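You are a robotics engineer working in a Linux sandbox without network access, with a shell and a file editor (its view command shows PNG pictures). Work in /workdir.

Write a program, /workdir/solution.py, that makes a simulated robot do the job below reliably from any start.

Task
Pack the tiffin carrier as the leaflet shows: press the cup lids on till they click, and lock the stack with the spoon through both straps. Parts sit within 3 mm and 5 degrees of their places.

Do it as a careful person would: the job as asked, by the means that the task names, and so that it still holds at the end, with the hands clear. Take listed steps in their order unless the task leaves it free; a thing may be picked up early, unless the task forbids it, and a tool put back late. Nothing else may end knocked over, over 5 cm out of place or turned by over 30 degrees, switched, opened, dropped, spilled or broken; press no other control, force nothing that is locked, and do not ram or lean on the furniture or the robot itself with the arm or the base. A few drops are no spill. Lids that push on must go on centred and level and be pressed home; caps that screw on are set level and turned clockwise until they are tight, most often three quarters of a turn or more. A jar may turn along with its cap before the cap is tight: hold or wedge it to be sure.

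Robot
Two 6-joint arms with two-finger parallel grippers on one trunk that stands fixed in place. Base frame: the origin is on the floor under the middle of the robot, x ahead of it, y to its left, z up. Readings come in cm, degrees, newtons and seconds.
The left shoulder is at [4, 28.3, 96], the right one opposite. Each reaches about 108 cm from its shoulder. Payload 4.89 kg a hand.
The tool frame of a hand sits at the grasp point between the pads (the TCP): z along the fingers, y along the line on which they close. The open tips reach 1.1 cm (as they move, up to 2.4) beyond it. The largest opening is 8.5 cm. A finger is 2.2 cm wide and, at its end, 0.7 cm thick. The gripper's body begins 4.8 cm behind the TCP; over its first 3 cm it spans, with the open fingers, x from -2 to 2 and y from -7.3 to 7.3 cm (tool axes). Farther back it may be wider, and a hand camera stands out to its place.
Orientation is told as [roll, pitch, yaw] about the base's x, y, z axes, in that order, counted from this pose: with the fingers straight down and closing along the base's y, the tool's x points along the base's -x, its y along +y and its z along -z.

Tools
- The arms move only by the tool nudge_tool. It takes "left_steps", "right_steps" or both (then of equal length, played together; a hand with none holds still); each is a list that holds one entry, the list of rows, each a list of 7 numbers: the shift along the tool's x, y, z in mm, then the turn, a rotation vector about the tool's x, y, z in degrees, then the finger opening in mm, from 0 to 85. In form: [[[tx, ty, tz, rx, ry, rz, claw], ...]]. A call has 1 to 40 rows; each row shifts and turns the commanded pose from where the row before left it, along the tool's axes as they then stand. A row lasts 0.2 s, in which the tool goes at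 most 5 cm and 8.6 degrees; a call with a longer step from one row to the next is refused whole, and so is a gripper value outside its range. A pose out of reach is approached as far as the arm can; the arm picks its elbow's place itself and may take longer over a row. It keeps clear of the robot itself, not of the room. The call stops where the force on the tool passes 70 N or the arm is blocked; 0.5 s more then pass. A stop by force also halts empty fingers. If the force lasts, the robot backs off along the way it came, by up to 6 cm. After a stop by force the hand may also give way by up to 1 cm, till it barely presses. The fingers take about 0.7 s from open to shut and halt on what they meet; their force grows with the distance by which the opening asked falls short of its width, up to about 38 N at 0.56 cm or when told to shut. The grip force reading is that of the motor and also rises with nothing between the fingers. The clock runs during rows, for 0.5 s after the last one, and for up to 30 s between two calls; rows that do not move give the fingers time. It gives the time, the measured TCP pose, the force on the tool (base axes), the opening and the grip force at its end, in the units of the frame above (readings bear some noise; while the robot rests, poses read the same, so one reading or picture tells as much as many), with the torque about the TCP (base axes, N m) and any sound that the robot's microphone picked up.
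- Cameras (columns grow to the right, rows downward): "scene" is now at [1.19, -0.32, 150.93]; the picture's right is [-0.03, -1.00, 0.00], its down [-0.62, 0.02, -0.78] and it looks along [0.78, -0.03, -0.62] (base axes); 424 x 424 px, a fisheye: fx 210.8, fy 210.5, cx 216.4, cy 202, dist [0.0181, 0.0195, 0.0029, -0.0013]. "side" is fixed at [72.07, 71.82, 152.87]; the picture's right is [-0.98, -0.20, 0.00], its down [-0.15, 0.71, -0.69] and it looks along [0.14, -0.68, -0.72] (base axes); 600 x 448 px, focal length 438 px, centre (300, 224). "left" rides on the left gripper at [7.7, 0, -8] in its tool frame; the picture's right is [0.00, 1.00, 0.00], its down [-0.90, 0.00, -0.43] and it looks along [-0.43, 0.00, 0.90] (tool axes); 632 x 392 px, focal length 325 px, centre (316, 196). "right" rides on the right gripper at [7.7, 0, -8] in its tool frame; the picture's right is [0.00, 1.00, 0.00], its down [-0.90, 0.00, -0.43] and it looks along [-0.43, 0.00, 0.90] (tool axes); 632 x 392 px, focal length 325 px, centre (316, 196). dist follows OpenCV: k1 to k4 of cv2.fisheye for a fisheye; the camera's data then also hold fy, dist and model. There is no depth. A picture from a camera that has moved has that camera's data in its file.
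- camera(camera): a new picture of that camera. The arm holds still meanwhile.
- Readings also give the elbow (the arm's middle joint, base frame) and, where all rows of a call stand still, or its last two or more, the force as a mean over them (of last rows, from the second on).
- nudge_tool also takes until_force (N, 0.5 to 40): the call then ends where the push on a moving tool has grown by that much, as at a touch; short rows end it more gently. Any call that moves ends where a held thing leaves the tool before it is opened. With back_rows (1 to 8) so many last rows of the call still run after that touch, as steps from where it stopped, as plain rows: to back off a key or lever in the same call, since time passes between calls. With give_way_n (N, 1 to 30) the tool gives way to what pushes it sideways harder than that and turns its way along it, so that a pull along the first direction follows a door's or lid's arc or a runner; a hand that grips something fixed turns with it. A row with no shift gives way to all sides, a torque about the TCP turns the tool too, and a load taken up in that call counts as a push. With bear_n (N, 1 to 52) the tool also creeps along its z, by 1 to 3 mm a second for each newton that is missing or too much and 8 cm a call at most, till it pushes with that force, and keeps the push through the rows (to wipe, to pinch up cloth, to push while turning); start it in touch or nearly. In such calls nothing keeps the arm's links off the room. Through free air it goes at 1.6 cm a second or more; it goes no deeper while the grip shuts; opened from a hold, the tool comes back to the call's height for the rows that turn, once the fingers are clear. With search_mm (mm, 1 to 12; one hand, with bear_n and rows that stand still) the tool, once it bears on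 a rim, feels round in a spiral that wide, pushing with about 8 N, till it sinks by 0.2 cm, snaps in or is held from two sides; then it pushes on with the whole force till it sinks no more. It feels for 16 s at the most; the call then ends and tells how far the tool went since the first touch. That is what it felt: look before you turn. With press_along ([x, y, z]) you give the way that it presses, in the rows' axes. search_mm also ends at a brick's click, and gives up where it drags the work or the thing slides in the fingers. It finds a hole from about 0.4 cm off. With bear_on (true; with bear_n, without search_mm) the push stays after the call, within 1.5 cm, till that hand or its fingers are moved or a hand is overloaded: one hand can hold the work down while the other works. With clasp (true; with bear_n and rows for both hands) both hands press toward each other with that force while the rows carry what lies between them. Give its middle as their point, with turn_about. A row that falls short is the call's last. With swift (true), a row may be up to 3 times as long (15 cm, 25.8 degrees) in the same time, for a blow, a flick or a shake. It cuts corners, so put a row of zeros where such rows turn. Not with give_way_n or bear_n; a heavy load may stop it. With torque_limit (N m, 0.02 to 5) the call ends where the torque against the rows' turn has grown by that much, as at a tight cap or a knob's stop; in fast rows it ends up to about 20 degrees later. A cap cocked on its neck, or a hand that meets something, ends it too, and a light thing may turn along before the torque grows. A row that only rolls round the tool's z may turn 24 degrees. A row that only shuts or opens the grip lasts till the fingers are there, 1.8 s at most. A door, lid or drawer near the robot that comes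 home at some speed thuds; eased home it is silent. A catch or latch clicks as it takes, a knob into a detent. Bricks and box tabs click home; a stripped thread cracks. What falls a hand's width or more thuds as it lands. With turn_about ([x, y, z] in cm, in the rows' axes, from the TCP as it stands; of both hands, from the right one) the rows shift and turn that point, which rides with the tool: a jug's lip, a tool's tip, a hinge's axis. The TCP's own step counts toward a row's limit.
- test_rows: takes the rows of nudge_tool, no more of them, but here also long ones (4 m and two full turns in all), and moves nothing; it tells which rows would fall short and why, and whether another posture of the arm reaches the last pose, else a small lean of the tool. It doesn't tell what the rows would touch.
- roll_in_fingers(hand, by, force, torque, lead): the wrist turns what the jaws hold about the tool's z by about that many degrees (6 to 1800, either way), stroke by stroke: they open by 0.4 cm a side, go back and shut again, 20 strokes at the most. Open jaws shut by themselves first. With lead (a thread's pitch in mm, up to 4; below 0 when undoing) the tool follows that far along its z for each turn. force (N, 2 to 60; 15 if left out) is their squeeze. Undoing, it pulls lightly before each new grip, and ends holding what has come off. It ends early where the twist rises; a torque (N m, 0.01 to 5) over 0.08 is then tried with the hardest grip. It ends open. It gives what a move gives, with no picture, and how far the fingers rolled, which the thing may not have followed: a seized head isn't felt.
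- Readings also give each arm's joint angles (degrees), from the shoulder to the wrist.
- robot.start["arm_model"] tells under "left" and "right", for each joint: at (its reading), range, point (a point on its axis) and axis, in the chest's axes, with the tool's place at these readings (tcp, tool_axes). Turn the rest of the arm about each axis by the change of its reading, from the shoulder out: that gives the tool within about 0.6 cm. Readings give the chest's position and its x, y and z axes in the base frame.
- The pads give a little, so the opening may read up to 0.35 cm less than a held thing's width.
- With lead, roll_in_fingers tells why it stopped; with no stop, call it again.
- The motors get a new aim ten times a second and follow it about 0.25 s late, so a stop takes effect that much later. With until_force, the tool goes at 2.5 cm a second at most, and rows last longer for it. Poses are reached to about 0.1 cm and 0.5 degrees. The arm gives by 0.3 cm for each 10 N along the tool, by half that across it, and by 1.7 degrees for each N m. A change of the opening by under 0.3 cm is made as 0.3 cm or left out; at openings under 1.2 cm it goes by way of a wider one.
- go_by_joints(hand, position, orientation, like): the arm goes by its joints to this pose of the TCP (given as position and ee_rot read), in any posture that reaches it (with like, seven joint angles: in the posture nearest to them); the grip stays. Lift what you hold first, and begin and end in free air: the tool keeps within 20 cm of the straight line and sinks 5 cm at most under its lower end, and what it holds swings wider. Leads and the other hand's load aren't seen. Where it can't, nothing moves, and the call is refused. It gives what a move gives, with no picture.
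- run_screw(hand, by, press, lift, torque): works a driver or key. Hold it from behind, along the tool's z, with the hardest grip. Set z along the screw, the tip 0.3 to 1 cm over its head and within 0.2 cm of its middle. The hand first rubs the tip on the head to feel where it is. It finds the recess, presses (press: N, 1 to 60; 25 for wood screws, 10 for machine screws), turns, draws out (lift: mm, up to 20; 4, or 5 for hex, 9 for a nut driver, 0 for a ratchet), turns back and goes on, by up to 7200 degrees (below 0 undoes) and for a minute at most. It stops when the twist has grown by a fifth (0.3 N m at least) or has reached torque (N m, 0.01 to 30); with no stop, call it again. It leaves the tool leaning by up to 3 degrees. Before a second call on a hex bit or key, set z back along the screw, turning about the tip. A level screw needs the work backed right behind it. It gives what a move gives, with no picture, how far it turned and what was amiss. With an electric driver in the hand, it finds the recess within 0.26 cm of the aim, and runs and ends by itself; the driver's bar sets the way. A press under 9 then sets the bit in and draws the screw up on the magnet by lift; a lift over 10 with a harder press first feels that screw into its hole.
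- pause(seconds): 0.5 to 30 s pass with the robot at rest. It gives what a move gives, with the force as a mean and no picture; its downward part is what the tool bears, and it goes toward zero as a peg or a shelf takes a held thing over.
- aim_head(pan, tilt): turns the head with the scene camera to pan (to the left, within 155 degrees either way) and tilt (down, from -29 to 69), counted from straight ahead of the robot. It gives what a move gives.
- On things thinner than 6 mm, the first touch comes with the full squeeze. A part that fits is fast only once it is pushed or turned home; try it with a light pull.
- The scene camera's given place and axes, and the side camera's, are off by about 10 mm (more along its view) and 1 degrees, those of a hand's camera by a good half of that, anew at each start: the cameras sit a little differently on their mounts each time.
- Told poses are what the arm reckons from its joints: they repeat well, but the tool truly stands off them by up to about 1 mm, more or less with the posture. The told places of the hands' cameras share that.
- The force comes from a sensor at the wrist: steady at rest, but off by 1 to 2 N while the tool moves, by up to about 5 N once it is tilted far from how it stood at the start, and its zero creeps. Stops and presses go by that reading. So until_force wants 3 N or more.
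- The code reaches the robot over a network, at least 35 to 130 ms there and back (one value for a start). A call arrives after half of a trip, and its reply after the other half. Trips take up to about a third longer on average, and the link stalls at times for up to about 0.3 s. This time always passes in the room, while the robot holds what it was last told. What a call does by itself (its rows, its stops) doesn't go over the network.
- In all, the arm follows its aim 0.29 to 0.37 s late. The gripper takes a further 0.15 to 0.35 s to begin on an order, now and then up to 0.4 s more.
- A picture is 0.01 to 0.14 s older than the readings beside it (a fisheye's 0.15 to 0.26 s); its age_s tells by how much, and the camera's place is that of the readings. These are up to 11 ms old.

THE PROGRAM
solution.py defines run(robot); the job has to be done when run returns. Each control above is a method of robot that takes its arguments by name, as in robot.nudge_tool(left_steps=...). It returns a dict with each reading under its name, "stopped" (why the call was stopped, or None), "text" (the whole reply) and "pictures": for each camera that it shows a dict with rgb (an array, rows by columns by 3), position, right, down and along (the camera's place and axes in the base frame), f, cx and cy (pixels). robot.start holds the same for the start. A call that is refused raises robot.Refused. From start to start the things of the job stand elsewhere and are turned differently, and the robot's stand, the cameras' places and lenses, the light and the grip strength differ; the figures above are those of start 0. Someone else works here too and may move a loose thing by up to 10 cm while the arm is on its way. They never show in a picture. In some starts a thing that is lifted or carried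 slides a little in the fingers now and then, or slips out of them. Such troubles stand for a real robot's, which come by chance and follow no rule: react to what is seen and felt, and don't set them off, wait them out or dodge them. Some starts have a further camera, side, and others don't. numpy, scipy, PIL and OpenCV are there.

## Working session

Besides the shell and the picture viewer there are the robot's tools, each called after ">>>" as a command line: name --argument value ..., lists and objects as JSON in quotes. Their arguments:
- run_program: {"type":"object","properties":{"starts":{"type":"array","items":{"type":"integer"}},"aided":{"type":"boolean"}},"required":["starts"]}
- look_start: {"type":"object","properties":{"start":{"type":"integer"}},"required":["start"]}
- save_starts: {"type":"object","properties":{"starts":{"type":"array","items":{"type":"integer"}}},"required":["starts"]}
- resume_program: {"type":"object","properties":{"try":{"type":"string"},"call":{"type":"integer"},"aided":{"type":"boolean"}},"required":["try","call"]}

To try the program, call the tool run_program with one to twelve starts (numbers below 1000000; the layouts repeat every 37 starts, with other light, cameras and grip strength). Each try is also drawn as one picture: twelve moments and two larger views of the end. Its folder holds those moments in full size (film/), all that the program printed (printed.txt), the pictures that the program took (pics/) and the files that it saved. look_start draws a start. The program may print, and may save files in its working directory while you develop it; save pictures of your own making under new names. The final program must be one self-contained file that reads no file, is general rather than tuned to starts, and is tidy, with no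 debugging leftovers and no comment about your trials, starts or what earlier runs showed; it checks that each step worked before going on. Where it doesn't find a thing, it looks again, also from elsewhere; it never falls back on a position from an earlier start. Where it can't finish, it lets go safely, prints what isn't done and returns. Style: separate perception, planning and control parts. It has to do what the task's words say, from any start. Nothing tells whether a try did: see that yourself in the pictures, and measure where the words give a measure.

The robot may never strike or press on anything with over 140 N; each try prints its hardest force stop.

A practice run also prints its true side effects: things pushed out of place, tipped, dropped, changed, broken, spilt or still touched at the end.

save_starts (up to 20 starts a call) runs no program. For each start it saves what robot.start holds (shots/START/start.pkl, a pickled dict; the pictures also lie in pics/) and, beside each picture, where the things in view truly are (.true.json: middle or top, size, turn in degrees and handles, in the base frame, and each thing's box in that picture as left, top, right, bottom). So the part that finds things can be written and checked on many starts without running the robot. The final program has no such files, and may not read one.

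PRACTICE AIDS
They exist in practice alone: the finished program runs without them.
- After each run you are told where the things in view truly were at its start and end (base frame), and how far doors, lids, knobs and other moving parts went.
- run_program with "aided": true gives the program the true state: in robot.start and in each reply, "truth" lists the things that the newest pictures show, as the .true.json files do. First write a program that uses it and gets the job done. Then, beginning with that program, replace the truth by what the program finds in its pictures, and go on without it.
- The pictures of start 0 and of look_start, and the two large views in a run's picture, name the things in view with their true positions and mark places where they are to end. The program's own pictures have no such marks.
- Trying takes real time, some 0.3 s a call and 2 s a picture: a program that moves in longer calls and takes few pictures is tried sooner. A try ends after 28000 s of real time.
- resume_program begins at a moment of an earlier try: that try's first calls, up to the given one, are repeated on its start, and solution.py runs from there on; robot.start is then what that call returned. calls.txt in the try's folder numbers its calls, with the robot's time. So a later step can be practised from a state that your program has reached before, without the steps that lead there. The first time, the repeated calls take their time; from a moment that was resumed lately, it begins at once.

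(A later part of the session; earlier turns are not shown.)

```bash
cd /workdir; cat src/p4_planning.py
```

```text
# ======================================================================================
# Planning
# ======================================================================================

@dataclass(eq=False)
class Step:
    """A step of the leaflet. The seat is in the frame's axes, whose x runs through both straps."""
    name: str
    shape: Shape
    seat: np.ndarray
    colour: int = 0  # of a cup: its rank among the three, from green over yellow to red
    cup: "Step" = None  # of a lid: the cup that it closes


def around(radius, angle, height):
    return pose(radius * heading(angle) + height * UP)


FOOTING = Step("frame", FRAME, pose())
CUPS = [Step(f"{name} relish", CUP, around(3.1, angle, 0.95), colour)
        for name, angle, colour in (("green", 90, 0), ("red", 210, 2), ("yellow", 330, 1))]
LIDS = [Step(f"lid of the {cup.name}", LID, cup.seat @ LID_SEAT, cup=cup) for cup in CUPS]
DUMPLINGS = [Step(f"dumpling {n + 1}", DUMPLING, around(3.3, 30 + 120 * n, 6.55)) for n in range(3)]
CROWN = Step("handle", HANDLE, pose(16.55 * UP))
LOCK = Step("spoon", SPOON, pose([2.27, 0, 16.93]))
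TIERS = [[FOOTING],
         [Step("first deep tin", DEEP_TIN, pose(0.45 * UP))],
         [*CUPS, *LIDS],
         [Step("second deep tin", DEEP_TIN, pose(5.95 * UP))],
         [Step("divider", DIVIDER, pose(6.45 * UP)), *DUMPLINGS],
         [Step("flatbread tin", BREAD_TIN, pose(11.45 * UP))],
         [Step("cover", COVER, pose(14.55 * UP))],
         [CROWN],
         [LOCK]]
STEPS = [step for tier in TIERS for step in tier]
SMALL_PARTS = [*[CUP, LID, DUMPLING] * 3, DIVIDER, HANDLE, SPOON]
TINS = [DEEP_TIN, DEEP_TIN, BREAD_TIN, COVER]


@dataclass
class Grip:
    """How a kind of part is held."""
    tips: tuple  # where the fingertips go, in the part's frame
    width: float  # of what lies between the pads
    opening: float  # of the fingers on their way to the part
    release: float  # and on their way from it
    leans: tuple  # of the hand, about the line on which the fingers close
    sways: tuple = (0,)  # of the hand, out of that line
    yaws: tuple = (0,)
    spins: tuple = tuple(range(0, 360, 10))  # turns about the part's axis that give as good a hold
    squeeze: float = 0.0  # the opening that is asked for to hold it
    near: float = 3.5  # the length of the last stretch, which runs along the part's axis
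    depth: float = 0.0  # by which the fingers reach past the point given for their tips

    def styles(self, higher):
        """The tool's poses in the part's frame, before any spin."""
        for yaw, sway, lean in itertools.product(self.yaws, self.sways, self.leans):
            tips = np.add(self.tips, (higher + 0.6 * abs(np.sin(np.radians(lean)))) * UP)
            axes = turned(X, sway) @ turned(Y, lean) @ pose(axes=FINGERS_DOWN)
            yield level_pose(tips, yaw) @ axes @ pose((self.depth - fingertip(self.width)) * UP)


def either_way(*angles):
    return tuple(sorted({sign * angle for angle in angles for sign in (1, -1)}))


def wall_grip(height):
    return Grip((5.93, 0, height), 0.4, 2.6, 1.6, either_way(0, 12), yaws=(90, 270))


GRIPS = {
    FRAME: Grip((6.4, 0, 16), 0.3, 3.0, 2.5, either_way(0, 15, 30), yaws=(90, 270), spins=(0, 180)),
    DEEP_TIN: wall_grip(3.5), BREAD_TIN: wall_grip(2.1), COVER: wall_grip(1.0),
    CUP: Grip((0, 0, 1.75), 4.7, 6.4, 5.2, either_way(0, 8, 14, 28), spins=tuple(range(0, 360, 5))),
    LID: Grip((0, 0, 1.05), 1.4, 3.4, 2.1, either_way(0, 8, 14, 28, 40)),
    CLOSED_CUP: Grip((0, 0, 3.6), 1.4, 2.4, 2.1, either_way(0, 8, 14)),
    DIVIDER: Grip((0, 0, 2.25), 1.25, 3.2, 2.0, either_way(0, 10, 20), near=6.5),
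    DUMPLING: Grip((0, 0, 0.98), 3.75, 5.8, 4.3, either_way(0, 3, 12, 16, 30), squeeze=3.66),
    HANDLE: Grip((0, 0, 3.7), 1.6, 3.6, 3.0, (0,), sways=either_way(0, 12, 24), spins=(0, 180)),
    SPOON: Grip((3.75, 0, -0.3), 1.0, 2.0, 2.0, (-22,), either_way(0, 5, 10, 15, 20), yaws=(180,), spins=(0,)),
    THREADED_SPOON: Grip((BOWL - 0.1, 0, -1.0), 3.15, 4.8, 4.4, (-26,), either_way(0, 4), yaws=(180,), spins=(0,)),
    LYING_CUP: Grip((0.5, 0, 2.35), 4.7, 6.4, 5.8, either_way(0, 35, 45, 55), yaws=(0, 180), spins=(0,), depth=1),
    UPTURNED_CUP: Grip((0, 0, 1.6), 4.7, 6.4, 5.8, either_way(0, 35, 45, 55), depth=1),
    UPTURNED_LID: Grip((0, 0, 1.55), 4.9, 6.4, 6.4, either_way(0, 25, 48, 55, 62, 75), depth=1),
    LYING_HANDLE: Grip((2.0, 0, 1.4), 1.6, 2.8, 3.4, (0,), either_way(0, 12, 24), (90, 270), (0,), depth=0.5),
}
# The turns about its y that bring a fallen part nearer to upright, the best first. It drops the rest of the way.
RIGHTING = {LYING_CUP: [-90], UPTURNED_CUP: either_way(90), UPTURNED_LID: [140, -140, 120, -120, 108, -108],
            LYING_HANDLE: [-92, -80, -68]}


@dataclass
class Seating:
    """How a kind of part is brought down on its seat."""
    offsets: list  # in the frame's axes, tried in turn while it comes to rest too high
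    too_high: float = 0.45
    rim: float = 0.0  # the height over its seat at which it may catch on the way


CROSS = [(0, 0), (0, 0.15), (0, -0.15), (0.15, 0), (-0.15, 0)]
SEATINGS = {
    **dict.fromkeys(TINS, Seating(CROSS, 0.3)), LID: Seating(CROSS),
    DIVIDER: Seating([(0, 0), *(r * heading(a)[:2] for r in (0.16, 0.3) for a in (30, 150, 270))], rim=5.5),
    HANDLE: Seating([(x, y) for y in (0, 0.25, -0.25) for x in (0, 0.1, -0.1, 0.2, -0.2)], rim=1.95),
}

# How far short of its seat the spoon is with its tip clear of the carrier, with its tip in the far strap,
# and when fingers on its stem are sure to have met the near strap.
LINED_UP, THROUGH, PAST_TOUCH = 17.5, 2.0, 1.0
# The offsets of its tip, to the side and upward, that are tried in turn where it butts.
AIMS = [(aside, up) for aside in (0, 0.4, -0.4) for up in (0, 0.2, -0.2, 0.4, -0.4, 0.6, -0.6)]
WINDOW_PLAY = 0.15  # by which the stem is over its seat when it is in the middle of a strap's window

WORKING_REACH = 84.0  # from the nearer arm's base to a carrier that a hand can still get into
TIGHT, AMPLE, TRANSIT = -0.1, 1.2, 2.5  # clearances: the least, enough for work, enough for speed


class Scene:
    """Where everything is."""

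    def __init__(self, boards):
        self.boards = boards
        self.loose = []
        self.stack = None  # the frame, with the tins that are in it
        self.packed = {}  # the parts that lie open in the stack, by their step
        self.done = []  # the steps whose parts are covered or fixed for good

    @property
    def table(self):
        """A pose on the table top, midway between the boards, with y from the right one to the left."""
        right, left = (board.place for board in self.boards)
        return level_pose((right + left) / 2, bearing(left - right) - 90)

    @property
    def site(self):
        """The best pose for the frame: at the front of the gap, with its straps to the left and the right."""
        return self.table @ level_pose(-9 * X, -90)

    @property
    def overhead(self):
        """The height above which the carrier isn't met, wherever it stands."""
        return TABLE_HEIGHT + max(FRAME.height, self.stack.shape.height if self.stack else 0) + 1.5

    def parts(self, without=None):
        leaflet = Part(LEAFLET, self.table @ pose(BOARD_SIZE / 2 * X))
        everything = [leaflet, *self.loose, *filter(None, [self.stack]), *self.packed.values()]
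        return [part for part in everything if part is not without]

    def shape_for(self, step):
        return CLOSED_CUP if any(other.cup is step for other in self.done) else step.shape

    def waiting(self):
        """The steps whose parts aren't in the stack."""
        return [step for step in STEPS if step not in self.done and step not in self.packed]

    def missing(self):
        """The shapes of the parts that should be lying about but haven't been found."""
        shapes = [self.shape_for(step) for step in self.waiting()]
        for part in self.loose:
            shapes.remove(part.shape.kind)
        return shapes

    def candidates(self, step):
        """The parts that will do for a step, the most convenient first."""
        if step in self.packed:
            return [self.packed[step]]
        parts = [part for part in self.loose if part.shape is self.shape_for(step)]
        if self.shape_for(step) is CUP:
            rank = sum(other.shape is CUP and other.colour < step.colour for other in self.waiting())
            return [sorted(parts, key=lambda cup: cup.redness)[min(rank, len(parts) - 1)]]
        return sorted(parts, key=lambda part: (not self.in_stack(part.place), tilt_of(part.pose) > 8,
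                                               apply(inverse(self.table), part.place)[0]))

    def seat_of(self, step):
        if step.cup:
            return aligned(self.packed[step.cup].pose, UP) @ LID_SEAT
        return self.stack.pose @ step.seat

    def finish(self, tier):
        """From now on the tier's tin or handle counts as a part of the stack; the rest gets covered."""
        for step in self.packed:
            if step.shape.radius > 6:
                self.stack.shape = joined("stack", self.stack.shape, step.shape, step.seat, period=180,
                                          rests=[0], doubts=FRAME.doubts, least_score=FRAME.least_score)
        self.done += [step for step in tier if step not in self.done]
        self.packed = {}

    def remove(self, part):
        self.loose = [other for other in self.loose if other is not part]
        self.packed = {step: other for step, other in self.packed.items() if other is not part}

    def move_stack(self, seen):
        """Stand the stack where it was seen, the same way round as before, with what lies in it."""
        old, yaw = self.stack.pose, yaw_of(self.stack.pose)
        self.stack.pose = level_pose([*seen.place[:2], TABLE_HEIGHT], yaw + wrapped(yaw_of(seen.pose) - yaw, 180))
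        for part in self.packed.values():
            part.pose = self.stack.pose @ inverse(old) @ part.pose

    def in_stack(self, point):
        return self.stack is not None and norm((point - self.stack.place)[:2]) < 7

    def rest_heights(self, part):
        """The heights at which the part can be taken to lie level if it looks nearly so."""
        if not self.in_stack(part.place):
            return np.add(TABLE_HEIGHT, part.shape.rests)
        return [self.seat_of(DUMPLINGS[0])[2, 3]] * (part.shape is DUMPLING)

    def ground(self, points):
        """The height of the table or of a board under each point."""
        heights = np.full(len(points), TABLE_HEIGHT)
        for board in self.boards:
            local = apply(inverse(board.pose), points)
            heights += BOARD_THICKNESS * (abs(local[:, :2]) < board.shape.surface[:, :2].max(0)).all(1)
        return heights


class Space:
    """The room that one hand has, with what it holds, among the things of the scene."""

    def __init__(self, scene, side, without=None):
        self.scene, self.side = scene, side
        self.points = np.vstack([part.surface for part in (*scene.boards, *scene.parts(without))])

    def clearance(self, tool, width, held=None):
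        low, high = hand_boxes(round(width, 1))
        local = apply(inverse(tool), self.points)
        local[:, 1] = abs(local[:, 1])
        near = local[((local > low.min(0) - TRANSIT) & (local < high.max(0) + TRANSIT)).all(1)]
        gaps = [signed_length(np.maximum(low[:, None] - near, near - high[:, None])).min(initial=TRANSIT)]
        balls = posture(self.side, tool).wrist
        tall = self.points[self.points[:, 2] > balls[:, 2].min() - WRIST_RADIUS - TRANSIT]
        gaps.append(norm(tall - balls[:, None]).min(initial=np.inf) - WRIST_RADIUS)
        outermost = np.vstack([apply(tool, hand_corners(round(width, 1))), balls - WRIST_RADIUS * UP])
        if held:
            carried = tool @ held.pose
            local = apply(inverse(carried), self.points)
            near = local[norm(local - held.shape.height / 2 * UP) < held.shape.size + TRANSIT]
            gaps += [solid.distance(near).min(initial=TRANSIT) for solid in held.shape.solids]
            outermost = np.vstack([outermost, apply(carried, held.shape.surface[::3])])
        return min(*gaps, (outermost[:, 2] - self.scene.ground(outermost)).min())

    def least_clearance(self, corners, width, held=None, spacing=1.5, give_up=-np.inf):
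        """The clearance along a path, or minus infinity if the arm can't follow it."""
        least, allowed = np.inf, max(posture(self.side, corners[0]).strain + 0.1, 0)
        for tool in reversed(path_through(self.side, corners, spacing, 4 * spacing)):
            if posture(self.side, tool).strain > allowed:
                return -np.inf
            least = min(least, self.clearance(tool, width, held))
            if least < give_up:
                break
        return least

    def merit(self, way, width):
        """How good a way to or from a part is: clear of things, and away from the arm's limits."""
        arm = posture(self.side, way[0])
        if arm.strain > -0.3:
            return -np.inf
        clearance = self.least_clearance(way, width, give_up=TIGHT)
        if clearance < TIGHT:
            return -np.inf
        return min(clearance, AMPLE) - 0.1 * (arm.roll / 180) ** 2 - 0.02 * max(0, arm.reach - 75)


def path_through(side, corners, stride, turn):
    """Tool poses along straight legs. The hand turns about the vertical, the way its wrist allows."""
    poses = [corners[0]]
    for A, B in zip(corners, corners[1:]):
        a, b = posture(side, A), posture(side, B)
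        *_, z, w = Rotation.from_matrix(B[:3, :3] @ A[:3, :3].T).as_quat()
        expected = (b.swing - a.swing) - (b.roll - a.roll)
        twist = expected + wrapped(2 * np.degrees(np.arctan2(z, w)) - expected)
        untwisted = pose(place_of(B), rotation(-twist * UP) @ B[:3, :3])
        tilting = norm(step_of(inverse(A) @ untwisted)[3:])
        longest = max(norm(place_of(B) - place_of(A)) / stride, np.hypot(twist, tilting) / turn, 1e-3)
        for share in steps(0, 1, 1 / longest)[1:]:
            T = between(A, untwisted, share)
            poses.append(pose(place_of(T), rotation(share * twist * UP) @ T[:3, :3]))
    return poses


def within_reach(side, tool, spare):
    """The pose, drawn toward the arm's base as far as needed to leave this much reach to spare."""
    inward = unit((ARM_BASE[side] - place_of(tool)) * [1, 1, 0])
    for pull in range(40):
        if posture(side, shifted(tool, pull * inward)).reach < LONGEST_REACH - spare:
            break
    return shifted(tool, pull * inward)


def plan_route(space, start, goal, width, held):
    """Corners of a path that goes up, across at the lowest clear height, and down; or None."""
    ends = [place_of(start)[2], place_of(goal)[2]]
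    needed = [min(space.clearance(tool, width, held), AMPLE) - 0.3 for tool in (start, goal)]
    for height, spare in itertools.product(max(ends) + np.arange(0, 30, 2.5), (0.2, 4, 10)):
        tops = [within_reach(space.side, shifted(tool, (height - z) * UP) if height > z + 1 else tool, spare)
                for tool, z in zip((start, goal), ends)]
        legs = (tops, TRANSIT - 0.3), ([start, tops[0]], needed[0]), ([tops[1], goal], needed[1])
        if posture(space.side, tops[1]).strain > 0:
            continue
        if all(space.least_clearance(leg, width, held, 2.0, least) >= least for leg, least in legs):
            return [top for top, end in zip(tops, (start, goal)) if not np.allclose(top, end)] + [goal]
    return None


def plan_view(space, target, distance, roll, width, held):
    """A tool pose from which the camera sees the target, from this distance or a little more."""
    outward = bearing(target - ARM_BASE[space.side])
    hand = pose(axes=FINGERS_DOWN)
    hand = turned(UP, posture(space.side, shifted(hand, target)).swing - roll) @ hand
    changes = itertools.product(range(0, 26, 2), range(-30, 60, 3))
    for farther, swing in sorted(changes, key=lambda change: change[0] + 0.4 * abs(change[1])):
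        centred = shifted(hand, -apply(hand @ MOUNT, (distance + farther) * UP))
        tool = pose(target) @ turned(heading(outward - 90), swing) @ centred
        lowest = apply(tool, np.vstack([hand_corners(WIDE_OPEN), *([held.surface] if held else [])]))[:, 2].min()
        arm = posture(space.side, tool)
        if lowest > space.scene.overhead and arm.reach > SHORTEST_REACH + 6 and arm.strain < -0.5:
            if space.clearance(tool, width, held) >= TRANSIT:
                return tool
    return None


def way_to(scene, shape, target, grasp):
    """Tool poses for a part at the target pose: in free air, near, and at the part."""
    inside, last = scene.in_stack(place_of(target)), GRIPS[shape].near
    rise = max(scene.overhead - place_of(target)[2], last + 1) if inside else last + 5.5
    axis = target[:3, 2] if tilt_of(target) < 60 and shape.kind is shape else UP
    if shape is LYING_HANDLE:  # one finger reaches through it
        axis = -(target @ grasp)[:3, 2]
    near = shifted(target @ grasp, last * axis)
    if inside and shape.radius > 3:
        outer = shifted(near, (rise - last) * UP)
    else:
        outer = near @ pose((last - rise) / max(abs(near[:3, 2] @ axis), 0.5) * UP)
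    return [outer, near, target @ grasp]


def threading_pose(seat, held, short, aside, up):
    """The tool's pose with the held spoon this far short of its seat and its tip aimed this far off.

    The spoon swings about the point that lies in the near strap when the tip is at the far one.
    """
    span = 12.8
    swing = pose(axes=rotation(np.degrees([0, up, -aside]) / span))
    return seat @ pose([short + TIP + span, 0, WINDOW_PLAY]) @ swing @ pose(-(TIP + span) * X) @ inverse(held.pose)


@dataclass
class Transfer:
    side: str
    grasp: np.ndarray  # the tool in the part's frame
    turn: float  # of the part on its seat, by which it doesn't look any different
    merit: float


def turns_of(shape):
    return range(0, 360, shape.period) if shape.period else GRIPS[shape].spins


def plan_transfer(scene, sides, part, target):
    """The best way for one of the arms to take the part and to put it at the target; or None."""
    for higher in (0, 0.2, 0.4):
        plans = transfers(scene, sides, part, target, higher)
        if plans:
            return max(plans, key=lambda plan: plan.merit)
    return None


def transfers(scene, sides, part, target, higher):
    """The ways that can be gone with the part held this much higher than is best."""
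    grip, plans = GRIPS[part.shape], []
    for side in sorted(sides, key=lambda side: norm(part.place - ARM_BASE[side])):
        space = Space(scene, side, without=part)
        for style in grip.styles(higher):
            def merits(where, width):
                ways = {spin: way_to(scene, part.shape, where, turned(UP, spin) @ style) for spin in grip.spins}
                return {spin: space.merit(way, width) for spin, way in ways.items()}

            puts = merits(target, grip.release)
            if max(puts.values()) > -np.inf:
                slant = 0.01 * (180 - tilt_of(style))
                for (spin, take), turn in itertools.product(merits(part.pose, grip.opening).items(),
                                                            turns_of(part.shape)):
                    put = puts.get((spin + turn) % 360, -np.inf)
                    merit = min(take, put) + 0.2 * (take + put) - slant
                    plans.append(Transfer(side, turned(UP, spin) @ style, turn, merit))
        if any(plan.merit > 0 for plan in plans):
            break
    return [plan for plan in plans if plan.merit > -np.inf]


def plan_turn(scene, side, held, target):
    """The best turn on its seat for a part that is already held; or None."""
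    space, grasp = Space(scene, side, without=held), inverse(held.pose)
    merits = {turn: space.merit(way_to(scene, held.shape, target @ turned(UP, turn), grasp),
                                GRIPS[held.shape].release) for turn in turns_of(held.shape)}
    return max((turn for turn in merits if merits[turn] > -np.inf), key=merits.get, default=None)


def plan_righting(scene, sides, part):
    """How to take a fallen part and where to let it go, turned toward upright; or None."""
    grip, spots = GRIPS[part.shape], free_spots(scene, part, part.pose)
    for side in sorted(sides, key=lambda side: norm(part.place - ARM_BASE[side])):
        space = Space(scene, side, without=part)

        def rated(where, grasp, width):
            return space.merit(way_to(scene, part.shape, where, grasp), width)

        takes = []
        for style in grip.styles(0):
            grasps = [turned(UP, spin) @ style for spin in grip.spins]
            takes.append((style, *max(((rated(part.pose, grasp, grip.opening), grasp) for grasp in grasps),
                                      key=lambda take: take[0])))
        for swing in RIGHTING[part.shape]:
            tipped, plans = resting(part.shape, turned(Y, swing)), []
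            for spot, (style, take, grasp) in itertools.product(spots, takes):
                if take > 0 and tilt_of(tipped @ style) > 110:
                    for target in (spot @ turned(UP, yaw) @ tipped for yaw in range(0, 360, 30)):
                        put = rated(target, style, grip.release)
                        transfer = Transfer(side, grasp, 0, min(take, put) + 0.2 * (take + put))
                        plans += [(transfer, target @ style @ inverse(grasp))] * bool(put > 0)
            if plans:
                return max(plans, key=lambda plan: plan[0].merit)
    return None


def reach_to(point):
    return min(norm((point - base)[:2]) for base in ARM_BASE.values())


def free_spots(scene, part, wished):
    """Level poses for the part on even ground, with room round them and near the wished pose."""
    others, farthest = scene.parts(without=part), np.inf
    if part.shape is FRAME:
        farthest = max(WORKING_REACH, reach_to(place_of(scene.site)) + 1)
    elif scene.stack is None:
        others.append(Part(FRAME, scene.site))
    taken = np.vstack([other.surface[::3, :2] for other in others])
    rim = (part.shape.radius + 1) * heading(np.arange(0, 360, 30))
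    ranked = []
    for spot in apply(scene.table, grid(steps(-9, 9, 1), steps(-44, 44, 1), [0]).reshape(-1, 3)):
        ground = scene.ground(spot + rim)
        room = norm(taken - spot[:2]).min(initial=np.inf) - part.shape.radius
        if np.ptp(ground) == 0 and room > 1 and reach_to(spot) < farthest:
            spot[2] = ground[0]
            ranked.append((min(room, 5) - 0.3 * norm((spot - place_of(wished))[:2]), spot))
    ranked.sort(key=lambda entry: -entry[0])
    return [level_pose(spot, yaw_of(wished)) for _, spot in ranked[:60:5]]


def misfit(part, seat):
    """How far a part is off its seat, as a share of what is allowed."""
    error = inverse(seat) @ part.pose
    yaw = abs(wrapped(yaw_of(error), part.shape.period)) if part.shape.period else 0
    raised = abs(apply(error, part.shape.surface) - part.shape.surface)[:, 2].max()
    return max(norm(place_of(error)[:2]) / 0.3, raised / 0.5, tilt_of(error) / 5, yaw / 5)
```

```bash
cd /workdir; cat src/p6_job.py
```

```text
# ======================================================================================
# The job
# ======================================================================================

class Unfinished(Exception):
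    """The job can't go on."""


PARKED = {"left": pose([42, 40, 108], FINGERS_DOWN), "right": pose([42, -40, 108], FINGERS_DOWN)}
ATTEMPTS = 10
CLOSE_ENOUGH = 0.65  # share of the allowed error above which a part is put right


class Job:
    def __init__(self, robot):
        self.robot = robot
        self.arms = {side: Arm(robot, side) for side in ARM_BASE}
        self.ready = []  # the sides whose cameras are calibrated
        self.busy = None  # the arm that moved last
        self.scene = None
        self.doubtful = []  # spots that need another look
        self.origin = None  # the pose from which a part was last picked up
        self.stack_views = []  # of the stack as it is now; none if it has been touched since
        self.stack_lost = False

    # ---- moving about

    def travel(self, arm, goal, opening=None):
        """Take the hand through free air, with the other one out of its way."""
        for other in self.arms.values():
            if other is not arm and norm(other.place - place_of(PARKED[other.side])) > 2:
                self.route(other, PARKED[other.side], WIDE_OPEN)
        self.route(arm, goal, opening)

    def route(self, arm, goal, opening):
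        self.busy = arm
        arm.withdraw()
        corners = plan_route(Space(self.scene, arm.side), arm.pose, goal, max(arm.width, opening or 0), arm.held)
        if corners is None:
            raise NoWay("there is no clear way")
        if opening is not None:
            arm.claw = opening
        arm.move(corners)

    def nearest_arm(self, point):
        return self.arms[min(self.ready, key=lambda side: norm(point - ARM_BASE[side]))]

    def look_round(self, arm, target, distance, rolls):
        """Views of the target from several sides."""
        if posture(arm.side, arm.pose).roll * (rolls[-1] - rolls[0]) > 0:
            rolls = rolls[::-1]
        opening, views = None if arm.held else WIDE_OPEN, []
        for roll in rolls:
            tool = plan_view(Space(self.scene, arm.side), target, distance, roll, opening or arm.width, arm.held)
            if tool is not None:
                with contextlib.suppress(NoWay):
                    self.travel(arm, tool, opening)
                    views.append(arm.look())
        if len(views) < 2:
            raise NoWay("the camera can't get there")
        return views

    # ---- finding the parts

    def locate_boards(self):
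        pictures = [picture for name, picture in self.robot.start["pictures"].items() if name != "side"]
        for pan in (0, 40, -40, None):
            boards = find_boards(pictures)
            if min(board.score for board in boards) > 0.1:
                return boards
            if pan is not None:
                self.robot.aim_head(pan=pan, tilt=42)
                pictures.append(self.robot.camera(camera="scene")["pictures"]["scene"])
        raise Unfinished("the boards with the parts can't be seen")

    def survey(self):
        """Look over both boards and the gap between them, and calibrate the cameras on the way."""
        self.scene = scene = Scene(self.locate_boards())
        self.origin = scene.table
        gap_views = []
        for board, shapes, half_size in zip(scene.boards, (SMALL_PARTS, TINS), (32, 36)):
            arm = self.arms[min(ARM_BASE, key=lambda side: norm(board.place - ARM_BASE[side]))]
            views = self.look_round(arm, board.middle, half_size + 6, range(-150, 151, 60))
            way = np.sign(posture(arm.side, arm.pose).roll)
            views += self.look_round(arm, place_of(scene.table), half_size + 6, (80 * way, -20 * way))
            gap_views += views[-2:]
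            if arm.side not in self.ready:
                calibrate_by_pads(views)
                calibrate_by_board(views, board)
                plain = [shape for shape in shapes if shape in (CUP, HANDLE, *TINS)]
                calibrate(views, find_parts(plain, views, board.pose, half_size, tolerance=1.5))
            found = find_parts(shapes, views, board.pose, half_size, scene.loose, [board])
            if arm.side not in self.ready:
                calibrate(views, [part for part in found if part.shape is not DUMPLING], 0.2)
                self.ready.append(arm.side)
            scene.loose += found
            for part in found:
                self.follow(part, views, leeway(part.shape), 0.2)
            seen = refined(board.shape, board.pose, views, found)
            board.pose = level_pose([*seen.place[:2], TABLE_HEIGHT], yaw_of(seen.pose))
        scene.loose += find_parts([FRAME], gap_views, scene.table, 26, scene.parts())

    def look_over(self, spot, turn):
        """Check the parts round a spot on the table, and look there for those that are missing."""
        scene = self.scene
        centre = level_pose([*spot[:2], TABLE_HEIGHT], yaw_of(scene.table))
        views = self.look_round(self.nearest_arm(spot), place_of(centre), 34, np.arange(-140, 141, 70) + turn)
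        for part in [part for part in scene.loose if norm((part.place - spot)[:2]) < 14]:
            if not self.follow(part, views, leeway(part.shape)):
                scene.remove(part)
        if scene.missing():
            scene.loose += find_parts(scene.missing(), views, centre, 22, scene.parts(), scene.boards)

    def look_inside(self):
        """Look for the missing parts in the open top of the stack."""
        scene = self.scene
        floor = scene.stack.pose @ pose(place_of(scene.waiting()[0].seat)[2] * UP)
        known = [part for part in scene.parts() if part.shape in (CLOSED_CUP, *scene.missing())]
        finds = find_parts(scene.missing(), self.stack_views, floor, 8, known, [scene.stack], tolerance=3)
        scene.loose += [part for part in finds if scene.in_stack(part.place)]

    def search(self):
        """Look at the doubtful spots, and then all over the table while a part is missing."""
        scene = self.scene
        while self.doubtful:
            self.look_over(self.doubtful.pop(), 0)
        everywhere = [apply(scene.table, [x, y, 0]) for y in (-42, -22, 0, 22, 42) for x in (-7, 7)]
        everywhere.sort(key=lambda spot: norm(spot - place_of(self.origin)))
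        for number, spot in enumerate([place_of(self.origin), *everywhere]):
            if scene.missing():
                with contextlib.suppress(NoWay):
                    self.look_over(spot, 3 * number)
            if scene.missing() and scene.stack and number == 0:
                self.look_inside()
        if scene.missing():
            raise Unfinished(f"the {scene.missing()[0].name} can't be found")

    def follow(self, part, views, freedom, slack=0.5):
        """Refine a part's pose from the views; tells whether they bear it out."""
        others = self.scene.parts(without=part)
        seen = fit(part, views, freedom, others, slack)
        if distance_between(seen, part) > 2 * slack:
            seen = fit(seen, views, freedom, others, slack)
        if seen.score < part.shape.least_score - 0.07 or part.shape is DUMPLING and not looks_right(seen, views):
            return False
        level = settled(seen, self.scene.rest_heights(seen))
        if level:
            seen = fit(level, views, leeway(part.shape, height=0.001, tilt=0.01), others, slack=0.2)
        part.pose, part.score = seen.pose, seen.score
        return True

    def measure_stack(self, views, yaw):
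        """The stack as the views show it, turned by about this much at most."""
        stack = self.scene.stack
        seen = fit(stack, views, [1.0, 1.0, 0.3, 0.01, 0.01, yaw], self.scene.parts(without=stack))
        if seen.score < 0.33:
            self.stack_lost = True
            raise Setback("the carrier isn't where it was")
        return seen

    def find_stack(self):
        scene = self.scene
        views = self.look_round(self.busy, scene.stack.middle, 34, range(-140, 141, 70))
        finds = find_parts([scene.stack.shape], views, scene.stack.pose, 14, height=scene.stack.shape.height)
        if not finds:
            raise Setback("the carrier can't be found")
        scene.move_stack(finds[0])
        self.stack_lost = False

    def inspect(self):
        """Measure the stack and what lies open in it."""
        scene = self.scene
        top = max((part.middle[2] for part in scene.packed.values()), default=scene.stack.middle[2])
        views = self.look_round(self.busy, np.append(scene.stack.place[:2], top), 26, (-115, 0, 115))
        scene.move_stack(self.measure_stack(views, yaw=10.0))
        for part in list(scene.packed.values()):
            if not self.follow(part, views, leeway(part.shape)):
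                scene.remove(part)
        handle = scene.packed.get(CROWN)
        if handle and misfit(handle, scene.seat_of(CROWN)) < 2.5:  # it hides the straps that it sits on
            seen = handle.pose
            scene.move_stack(replace(scene.stack, pose=level_pose(scene.stack.place, yaw_of(seen))))
            handle.pose = seen
        self.stack_views = views

    def take_stock(self):
        """Free the hands and make sure where everything is."""
        if self.stack_lost:
            self.find_stack()
        self.free_hands()
        if self.scene.stack and not self.stack_views:
            self.inspect()
        self.search()
        for part in self.scene.loose:
            if part.shape in FALLEN:
                self.stand_up(part)
                raise Setback(f"the {part.shape.kind.name} had fallen over")

    # ---- handling

    def grasp(self, part, plan):
        """Close the fingers on the part, after two looks at it on the way."""
        arm, grip, scene = self.arms[plan.side], GRIPS[part.shape], self.scene
        inside, views = scene.in_stack(part.place), []
        freedom = leeway(part.shape, height=0.1, tilt=0.7)
        for stop in (0, 1, 2):
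            way = way_to(scene, part.shape, part.pose, plan.grasp)
            if stop == 0:
                self.travel(arm, way[0], grip.release + 0.3 if inside else grip.opening)
            else:
                arm.way_out = way[stop - 1::-1]
                arm.creep([way[stop]])
            if stop < 2:
                views.append(arm.look())
                if not (self.follow(replace(part), views[-1:], freedom) and self.follow(part, views, freedom)):
                    if part in scene.loose:
                        scene.remove(part)
                    raise Setback(f"the {part.shape.name} isn't where it was")
        self.origin = part.pose
        arm.take_hold(part, grip, plan.grasp)
        scene.remove(part)
        if not inside:
            arm.way_out = arm.way_out[:1]
        return arm

    def bring(self, arm, target):
        """Carry the held part to just before target(), a pose that is measured anew on the way."""
        def way():
            return way_to(self.scene, arm.held.shape, target(), inverse(arm.held.pose))

        inside = self.scene.in_stack(place_of(target()))
        self.travel(arm, way()[0 if inside else 1])
        views = [arm.look()]
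        if inside:
            self.scene.move_stack(self.measure_stack(views, yaw=0.1))
            self.enter(arm, *way()[:2])
            self.scene.move_stack(self.measure_stack([*views, arm.look()], yaw=0.1))
        arm.way_out = way()[1::-1]

    def enter(self, arm, outer, near):
        """Go down between the straps; where the part lands on one of them, try a little to the side."""
        for aside in (0, 0.2, -0.2, 0.35, -0.35):
            offset = aside * self.scene.stack.pose[:3, 0]
            arm.way_out = [shifted(outer, offset)]
            arm.creep(arm.way_out)
            if not arm.feel([shifted(near, offset)], 5.0, 0.25):
                return
        raise Setback(f"the {arm.held.shape.name} won't go in between the straps")

    def seat(self, arm, target):
        """Set the held part on its seat; where it comes to rest too high, try a little to the side."""
        def lowered(offset):
            goal = shifted(target @ inverse(arm.held.pose), self.scene.stack.pose[:3, :2] @ offset)
            return arm.lower(goal, seating.rim)

        seating, heights = SEATINGS.get(arm.held.shape, Seating([(0, 0)])), []
        for offset in seating.offsets:
            heights.append(lowered(offset))
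            if heights[-1] < max(seating.too_high, min(heights[0] - 0.3, 0.8)):
                return
            arm.creep([shifted(arm.pose, max(0.35, seating.rim + 0.8 - heights[-1]) * UP)])
            before = arm.held.pose
            arm.look()
            if tilt_of(inverse(before) @ arm.held.pose) > 10:
                raise Setback(f"the {arm.held.shape.name} has swung in the fingers")
        if min(heights) > 0.8:
            raise Setback(f"the {arm.held.shape.name} won't go down")
        lowered(seating.offsets[np.argmin(heights)])

    def put(self, arm, target):
        """Set the held part down at a pose on the table and take the hand away. Gives the part."""
        self.bring(arm, lambda: target)
        arm.lower(target @ inverse(arm.held.pose))
        part = arm.let_go()
        arm.withdraw()
        return part

    def set_down(self, arm, spots):
        """Put the held part at the first of these poses that the hand can get to."""
        for in_hand, spot in itertools.product((arm.held.pose, arm.as_taken), spots):
            arm.held.pose = in_hand
            turn = plan_turn(self.scene, arm.side, arm.held, spot)
            if turn is not None:
                return self.scene.loose.append(self.put(arm, spot @ turned(UP, turn)))
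        raise Unfinished(f"there is no free place for the {arm.held.shape.name}")

    def free_hands(self):
        """Put a held part back where it came from, if it lay level on the table there, or else near by."""
        for arm in self.arms.values():
            arm.withdraw()
            if arm.held:
                spots, place = free_spots(self.scene, arm.held, self.origin), place_of(self.origin)
                if tilt_of(self.origin) < 1 and place[2] < TABLE_HEIGHT + 3 and not self.scene.in_stack(place):
                    spots.insert(0, self.origin)
                self.set_down(arm, spots)

    def shift(self, part, spots):
        """Stand a part level on the first of these spots that it can be taken to."""
        for number, spot in enumerate(spots):
            plan = plan_transfer(self.scene, self.ready, part, spot)
            if plan:
                return self.set_down(self.grasp(part, plan), spots[number:])
        self.scene.remove(part)
        self.origin = part.pose
        raise Setback(f"the hands can't get at the {part.shape.name}")

    def stand_up(self, part):
        """Turn a fallen part toward upright and leave it to be found anew; or take it to where there is room."""
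        plan = plan_righting(self.scene, self.ready, part)
        if plan is None:
            return self.shift(part, free_spots(self.scene, part, self.scene.table))
        transfer, target = plan
        self.origin = self.put(self.grasp(part, transfer), target).pose

    def fetch(self, step, offset=np.eye(4)):
        """Bring a part for the step to just before its seat, or a pose off it. Gives the arm and that pose."""
        def target():
            return scene.seat_of(step) @ offset @ turned(UP, plan.turn)

        scene = self.scene
        for part in scene.candidates(step):
            plan = plan_transfer(scene, self.ready, part, scene.seat_of(step) @ offset)
            if plan:
                arm = self.grasp(part, plan)
                self.bring(arm, target)
                return arm, target()
        part = scene.candidates(step)[0]
        self.shift(part, free_spots(scene, part, part.pose))
        raise Setback(f"the {part.shape.name} had to be put where it can be gripped")

    def thread(self, arm, seat, start, end, enough):
        """Slide the held spoon from `start` to `end` short of its seat; tells how far short it stays.

        Where it butts before it is in far enough, it is drawn back and aimed a little differently.
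        """
        def at(short):
            return [threading_pose(seat, arm.held, short, *aim)]

        aim, aims, obstacle = np.zeros(2), [], np.inf
        while True:
            arm.feel(at(start), 4.0, 0.25)
            arm.way_out, free = at(LINED_UP), arm.force
            for short in steps(start, end, 2.6)[1:]:
                if arm.feel(at(short), 3.0, 0.07) or (arm.force - free) @ seat[:3, 0] > 2.5:
                    break
            short = arm.short_of(seat)
            if short < obstacle - 1.2:
                obstacle, aims = short, list(aim + AIMS[1:])
            if short < enough or not aims:
                return short
            aim, start = aims.pop(0), obstacle + 1.1

    def leave_spoon(self, arm, step):
        """Let go of the spoon where it is in the straps."""
        arm.way_out = way_to(self.scene, arm.held.shape, arm.pose @ arm.held.pose, inverse(arm.held.pose))[1::-1]
        self.scene.packed[step] = replace(arm.let_go(), shape=THREADED_SPOON)

    # ---- the steps

    def set_up_frame(self, step):
        """Stand the frame near its site, well within reach. If there is no room for it, make some."""
        scene, frame = self.scene, self.scene.candidates(step)[0]
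        spots = free_spots(scene, frame, scene.site)
        if not spots:
            others = [part for part in scene.loose if part is not frame]
            nearest = min(others, key=lambda part: norm(part.surface - place_of(scene.site)).min())
            return self.shift(nearest, free_spots(scene, nearest, nearest.pose))
        self.shift(frame, spots)
        scene.stack = Part(FRAME, level_pose([*scene.loose.pop().place[:2], TABLE_HEIGHT], yaw_of(scene.site)))
        scene.done.append(step)

    def install(self, step):
        arm, target = self.fetch(step)
        self.seat(arm, target)
        self.scene.packed[step] = arm.let_go()

    def close_cup(self, step):
        arm, target = self.fetch(step)
        arm.heard = ""
        self.seat(arm, target)
        if not arm.press_till_snap():
            raise Setback("the lid didn't click")
        self.scene.done.append(step)
        self.scene.packed[step.cup].shape = CLOSED_CUP
        arm.feel([shifted(arm.pose, 0.2 * UP)], 9.0, 0.1)  # so that the fingertips don't drag the cup
        arm.let_go()

    def start_spoon(self, step):
        """Take the spoon by its stem and thread it till the fingers touch the near strap."""
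        arm, target = self.fetch(step, pose(LINED_UP * X))
        arm.creep([target @ inverse(arm.held.pose)])
        arm.look()
        seat = self.scene.seat_of(step)
        if not PAST_TOUCH < self.thread(arm, seat, LINED_UP, PAST_TOUCH - 0.3, THROUGH) < THROUGH + 0.8:
            jammed = arm.feel(arm.way_out, 3.5, 0.15) and arm.short_of(seat) < LINED_UP / 2
            if not jammed:
                raise Setback("the spoon didn't go into the straps")
        self.leave_spoon(arm, step)

    def finish_spoon(self, step):
        """Take the spoon by its bowl and slide it home. If it sags, its tip has missed the far strap."""
        scene, found, seat = self.scene, self.scene.candidates(step)[0], self.scene.seat_of(step)
        scene.remove(found)
        scene.packed[step] = spoon = replace(found, shape=THREADED_SPOON)
        plan = plan_transfer(scene, self.ready, spoon, seat)
        if plan is None:
            raise Setback("the hands can't get at the spoon")
        arm = self.grasp(spoon, plan)
        along = apply(inverse(spoon.pose), found.place)[0]  # as seen from all round, better than by two looks
        arm.held.pose = arm.held.pose @ pose(along * X)
        try:
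            back = THROUGH + 1.5 - arm.short_of(seat)
            if tilt_of(found.pose) > 4 and back > 0:
                arm.feel([shifted(arm.pose, back * found.pose[:3, 0])], 3.5, 0.15)
            self.thread(arm, seat, arm.short_of(seat), 0, PAST_TOUCH)
        finally:
            scene.packed[step] = spoon
            if arm.held:
                self.leave_spoon(arm, step)

    def lock(self, step):
        def threaded():
            return self.scene.candidates(step)[0].place[2] > TABLE_HEIGHT + 10

        if not threaded():
            self.start_spoon(step)
            self.take_stock()
            self.stack_views = []
        if threaded():
            self.finish_spoon(step)

    def is_done(self, step, tries):
        """A part that has been put right several times may use up its whole tolerance."""
        if step not in self.scene.packed:
            return step in self.scene.done
        return misfit(self.scene.packed[step], self.scene.seat_of(step)) < CLOSE_ENOUGH + 0.15 * max(tries - 1, 0)

    def complete(self, tier):
        """Work at a group of steps till the pictures show that all of them are done."""
        methods = {FRAME: self.set_up_frame, LID: self.close_cup, SPOON: self.lock}
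        tries = dict.fromkeys(tier, 0)
        for _ in range(ATTEMPTS + 2 * len(tier)):
            try:
                self.take_stock()
                step = next((step for step in tier if not self.is_done(step, tries[step])), None)
                if step is None:
                    return self.scene.finish(tier)
                tries[step] += 1
                self.stack_views = []
                methods.get(step.shape, self.install)(step)
            except Setback as setback:
                print(f"Setback: {setback}.")
                self.doubtful = [self.busy.place]
        raise Unfinished("too many tries have failed")

    def do(self):
        self.survey()
        for tier in TIERS:
            self.complete(tier)

    def leave(self):
        """Put down what is held, straight below the hand if there is no better place, and take both hands clear."""
        for _ in range(3):
            with contextlib.suppress(Setback, Unfinished):
                self.free_hands()
        for arm in self.arms.values():
            with contextlib.suppress(Setback):
                if arm.held:
                    arm.way_out = [arm.pose]
                    arm.feel([shifted(arm.pose, (TABLE_HEIGHT - arm.place[2]) * UP)], 3.5, 0.25)
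                    arm.let_go()
                self.route(arm, PARKED[arm.side], WIDE_OPEN)


def run(robot):
    job = Job(robot)
    try:
        job.do()
        print("The carrier is packed and locked.")
    except (Setback, Unfinished, robot.Refused) as trouble:
        done = job.scene.done if job.scene else []
        print(f"Stopped: {trouble}. Not done:", ", ".join(step.name for step in STEPS if step not in done))
    if job.scene:
        job.leave()
```

```bash
cd /workdir; cat src/p5_control.py; cat dev/t_cands.py dev/t_replay.py
```

```text
# ======================================================================================
# Control
# ======================================================================================

MOST_ROWS, STILL = 40, np.zeros(6)


class Setback(Exception):
    """Something went wrong that a fresh look and another try may put right."""


class NoWay(Setback):
    """The arm can't get to where it should go."""


def rows_through(poses):
    """Steps in mm and degrees from pose to pose. The robot works in tenths, so each makes up for the last."""
    rows, reached, units = [], poses[0], np.array([10, 10, 10, 1, 1, 1])
    for goal in poses[1:]:
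        rows.append(np.round(units * step_of(inverse(reached) @ goal), 1))
        reached = nudged(reached, rows[-1] / units)
    return rows


class Arm:
    """One arm with its hand and camera. Poses are in the frame in which its pictures are told."""

    def __init__(self, robot, side):
        self.robot, self.side, self.lens = robot, side, Lens()
        self.claw = WIDE_OPEN  # the opening asked for
        self.held = None  # the part between the fingers, with its pose in the tool frame
        self.as_taken = None  # that pose when the fingers closed
        self.least_width = 0.0  # below which the fingers have lost it
        self.way_out = []  # poses that lead back into free air
        self.bias = np.zeros(3)  # of the tool's reading against the camera's
        self.heard = ""
        self.read(robot.start)

    def read(self, reply):
        def own(name):
            return reply[f"{self.side}_{name}"]

        axes = Rotation.from_euler("xyz", own("ee_rot"), degrees=True).as_matrix() @ FINGERS_DOWN
        self.pose, self.width = pose(own("position") - self.bias, axes), own("gripper_width")
        self.force = np.array(reply.get(f"{self.side}_mean force", own("wrist_force")))
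        self.heard += str(reply.get("heard", ""))

    @property
    def place(self):
        return place_of(self.pose)

    def short_of(self, seat):
        """How far the held part is out along the seat's x."""
        return place_of(inverse(seat) @ self.pose @ self.held.pose)[0]

    def look(self):
        """A new view, in which the held part is measured too."""
        picture = self.robot.camera(camera=self.side)["pictures"][self.side]
        self.lens.note(picture, shifted(self.pose, self.bias))
        view = View(picture, self.lens, self.width)
        self.bias += self.place - place_of(view.tool)
        self.pose = view.tool
        if self.held:
            view.held = seen_in_hand(self.held, view)
            self.held.pose = inverse(view.tool) @ view.held.pose
        return view

    def send(self, rows, **options):
        """Run rows of six numbers at the present opening. Gives the reason if they were cut short."""
        rows = [[*map(float, row), 10.0 * self.claw] for row in rows]
        reply = self.robot.nudge_tool(**{f"{self.side}_steps": [rows]}, **options)
        self.read(reply)
        if self.held and self.width < self.least_width:
            name, self.held = self.held.shape.name, None
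            raise Setback(f"the {name} slipped out of the fingers")
        return reply["stopped"] or ""

    def go(self, corners, stride, turn, **options):
        """Go along straight legs. Tells whether a touch ended it.

        A soft part is at times reported lost while it is still held, so that alone ends nothing.
        """
        for corner in corners:
            for _ in range(10):
                rows = rows_through(path_through(self.side, [self.pose, corner], stride, turn))
                stop = self.send([*rows, STILL, STILL][:MOST_ROWS], **options)
                if (stop or len(rows) <= MOST_ROWS) and "left the tool" not in stop:
                    break
            if stop:
                return True
        return False

    def move(self, corners):
        """Go briskly through free air."""
        if self.go(corners, 3.0 if self.held else 4.5, 8.3) or norm(self.place - place_of(corners[-1])) > 1:
            raise NoWay("the arm was held up on its way")

    def feel(self, corners, force, stride):
        """Go slowly, up to a touch with this force. Tells whether there was one."""
        return self.go(corners, stride, 4 * stride + 1, until_force=force)

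    def creep(self, corners, force=6.0):
        """Go slowly where there is little room and nothing should be touched."""
        if self.feel(corners, force, 0.5):
            raise Setback("the hand touched something")

    def wait(self, rows=3):
        self.send([STILL] * rows)

    def set_claw(self, opening):
        if opening != self.claw:
            self.claw = opening
            self.wait(1)

    def take_hold(self, part, grip, grasp):
        """Close the fingers, gently if the part is soft, and check that it is between them."""
        opening = self.claw
        if grip.squeeze:
            for margin in (0.68, 0.34):
                self.set_claw(grip.squeeze + margin)
        self.set_claw(grip.squeeze)
        for _ in range(4):
            self.wait(2)
            if abs(self.width - grip.width) < 0.25:
                break
        else:
            self.set_claw(opening)
            raise Setback(f"the fingers didn't close on the {part.shape.name}")
        self.as_taken, self.least_width = inverse(grasp), 0.0 if grip.squeeze else self.width - 0.2
        self.held = replace(part, pose=self.as_taken)

    def let_go(self):
        """Gives the part that was held, at the pose where it was let go."""
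        part, self.held = replace(self.held, pose=self.pose @ self.held.pose), None
        self.set_claw(GRIPS[part.shape].release)
        self.wait(2)
        return part

    def lower(self, goal, rim=0.0):
        """Feel the held part down, with care at the height of a rim that it may catch on.

        Tells how far above the goal it came to rest.
        """
        def height():
            return self.place[2] - place_of(goal)[2]

        quick, slow, free = (5.0, 0.4), (4.0, 0.08), self.force[2]
        stages = [(height(), *quick), *([(rim + 0.4, *quick), (rim - 0.5, *slow)] if rim else []), (0.9, *quick),
                  (0.0, 3.0, 0.08) if self.held.shape is DUMPLING else (-0.5, *slow)]
        for level, force, stride in stages:
            if level <= height():
                if self.feel([shifted(goal, level * UP)], force, stride) or self.force[2] > free + 1.5:
                    break
        return height()

    def press_till_snap(self):
        """Push straight down, harder each time. Tells whether a snap was heard."""
        for force in (22.0, 28.0, 34.0):
            self.feel([shifted(self.pose, -1.9 * UP)], force, 0.05)
            if "snap" in self.heard:
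                return True
        return False

    def withdraw(self):
        """Back out into free air the way the hand came."""
        while self.way_out:
            if place_of(self.way_out[0])[2] > self.place[2] - 0.5:
                self.creep(self.way_out[:1], force=9.0)
            self.way_out.pop(0)
_LIB=True
exec(open('/workdir/dev/t_replay.py').read())
_cr=could_rest; C=[]; _refined=refined; LAST=[]
def refined(shape,guess,views,known):
    LAST[:]=[views]; return _refined(shape,guess,views,known)
def could_rest(part,*a):
    r=_cr(part,*a)
    if r and part.score>.3 and looks_right(part,LAST[0]): C.append(part)
    return r
_fp=find_parts
def find_parts(wanted,views,centre,half,known=(),props=(),**k):
    F=_fp(wanted,views,centre,half,known,props,**k)
    if props and CUP in wanted:   # now look for things that aren't there
        C.clear(); G=_fp([CUP,LID,DIVIDER,DUMPLING,SPOON,HANDLE],views,centre,half,[*known,*F],props,**k); best={}
        for p in C:
            if all(overlap(p,o)<.3 for o in F) and p.score>best.get(p.shape.name,(0,))[0]: best[p.shape.name]=(p.score,tilt_of(p.pose))
        print('   ghosts',[g.shape.name for g in G],' '.join(f'{k}:{s:.2f}/{t:.0f}' for k,(s,t) in best.items()))
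    return F
for run in sys.argv[1:]: replay(run)
# replays the survey of recorded runs with the present code
exec(open('/workdir/dev/data2.py').read())
for f in ('p5_control','p6_job'): exec(compile(open(f'/workdir/src/{f}.py').read(),f,'exec'))
class Fake:
    def __init__(s,log): s.start=log[0][2]
def replay(run):
    log,S=pickle.load(open('/workdir/runs/'+run+'/log2.pkl','rb'))
    files=sorted(f for f in glob.glob('/workdir/runs/'+run+'/pics/*.png') if not f.split('/')[-1].startswith('000'))
    files.sort(key=lambda f:int(f.split('/')[-1].split('_')[0])); idx=[i for i,(n,kw,r) in enumerate(log) if n=='camera']; F=dict(zip(idx,files[-len(idx):]))
    job=Job(Fake(log)); todo=list(idx); truth={}
    def look_round(arm,target,distance,rolls):
        out=[]
        for _ in rolls:
            i=todo[0]; n,kw,r=log[i]
            if kw['camera']!=arm.side: break
            todo.pop(0); arm.read(next(q for _,_,q in log[i::-1] if 'right_position' in q))
            p=dict(r['pictures'][arm.side]); p['rgb']=cv2.imread(F[i])[:,:,::-1]
            for t in r.get('truth') or []:
                if t['name'] in SH: truth[t['name'],tuple(np.round(t['centre']))]=true_part(t)
            job.robot.camera=lambda camera:{'pictures':{camera:p}}; out.append(arm.look())
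        job.views=getattr(job,'views',[])+out
        return out
    job.look_round=look_round; t=time.process_time(); job.survey()
    P=list(truth.values()); Fd=job.scene.loose
    err=[min((norm((p.middle-q.centre)[:2 if p.shape is DIVIDER else 3]) for q in P if q.shape is p.shape),default=9) for p in Fd]
    print(run,f'{time.process_time()-t:.0f}s missing',[s.name for s in job.scene.missing()],' '.join(f'{p.shape.name}:{p.score:.2f}/{tilt_of(p.pose):.0f}/e{e:.1f}' for p,e in zip(Fd,err) if e>(.45 if p.shape is not DIVIDER else 1.8) or p.score<.5 and p.shape is not DUMPLING or tilt_of(p.pose)>8),flush=True)
    return job
if '_LIB' not in globals():
    for run in sys.argv[1:]: job=replay(run)
```

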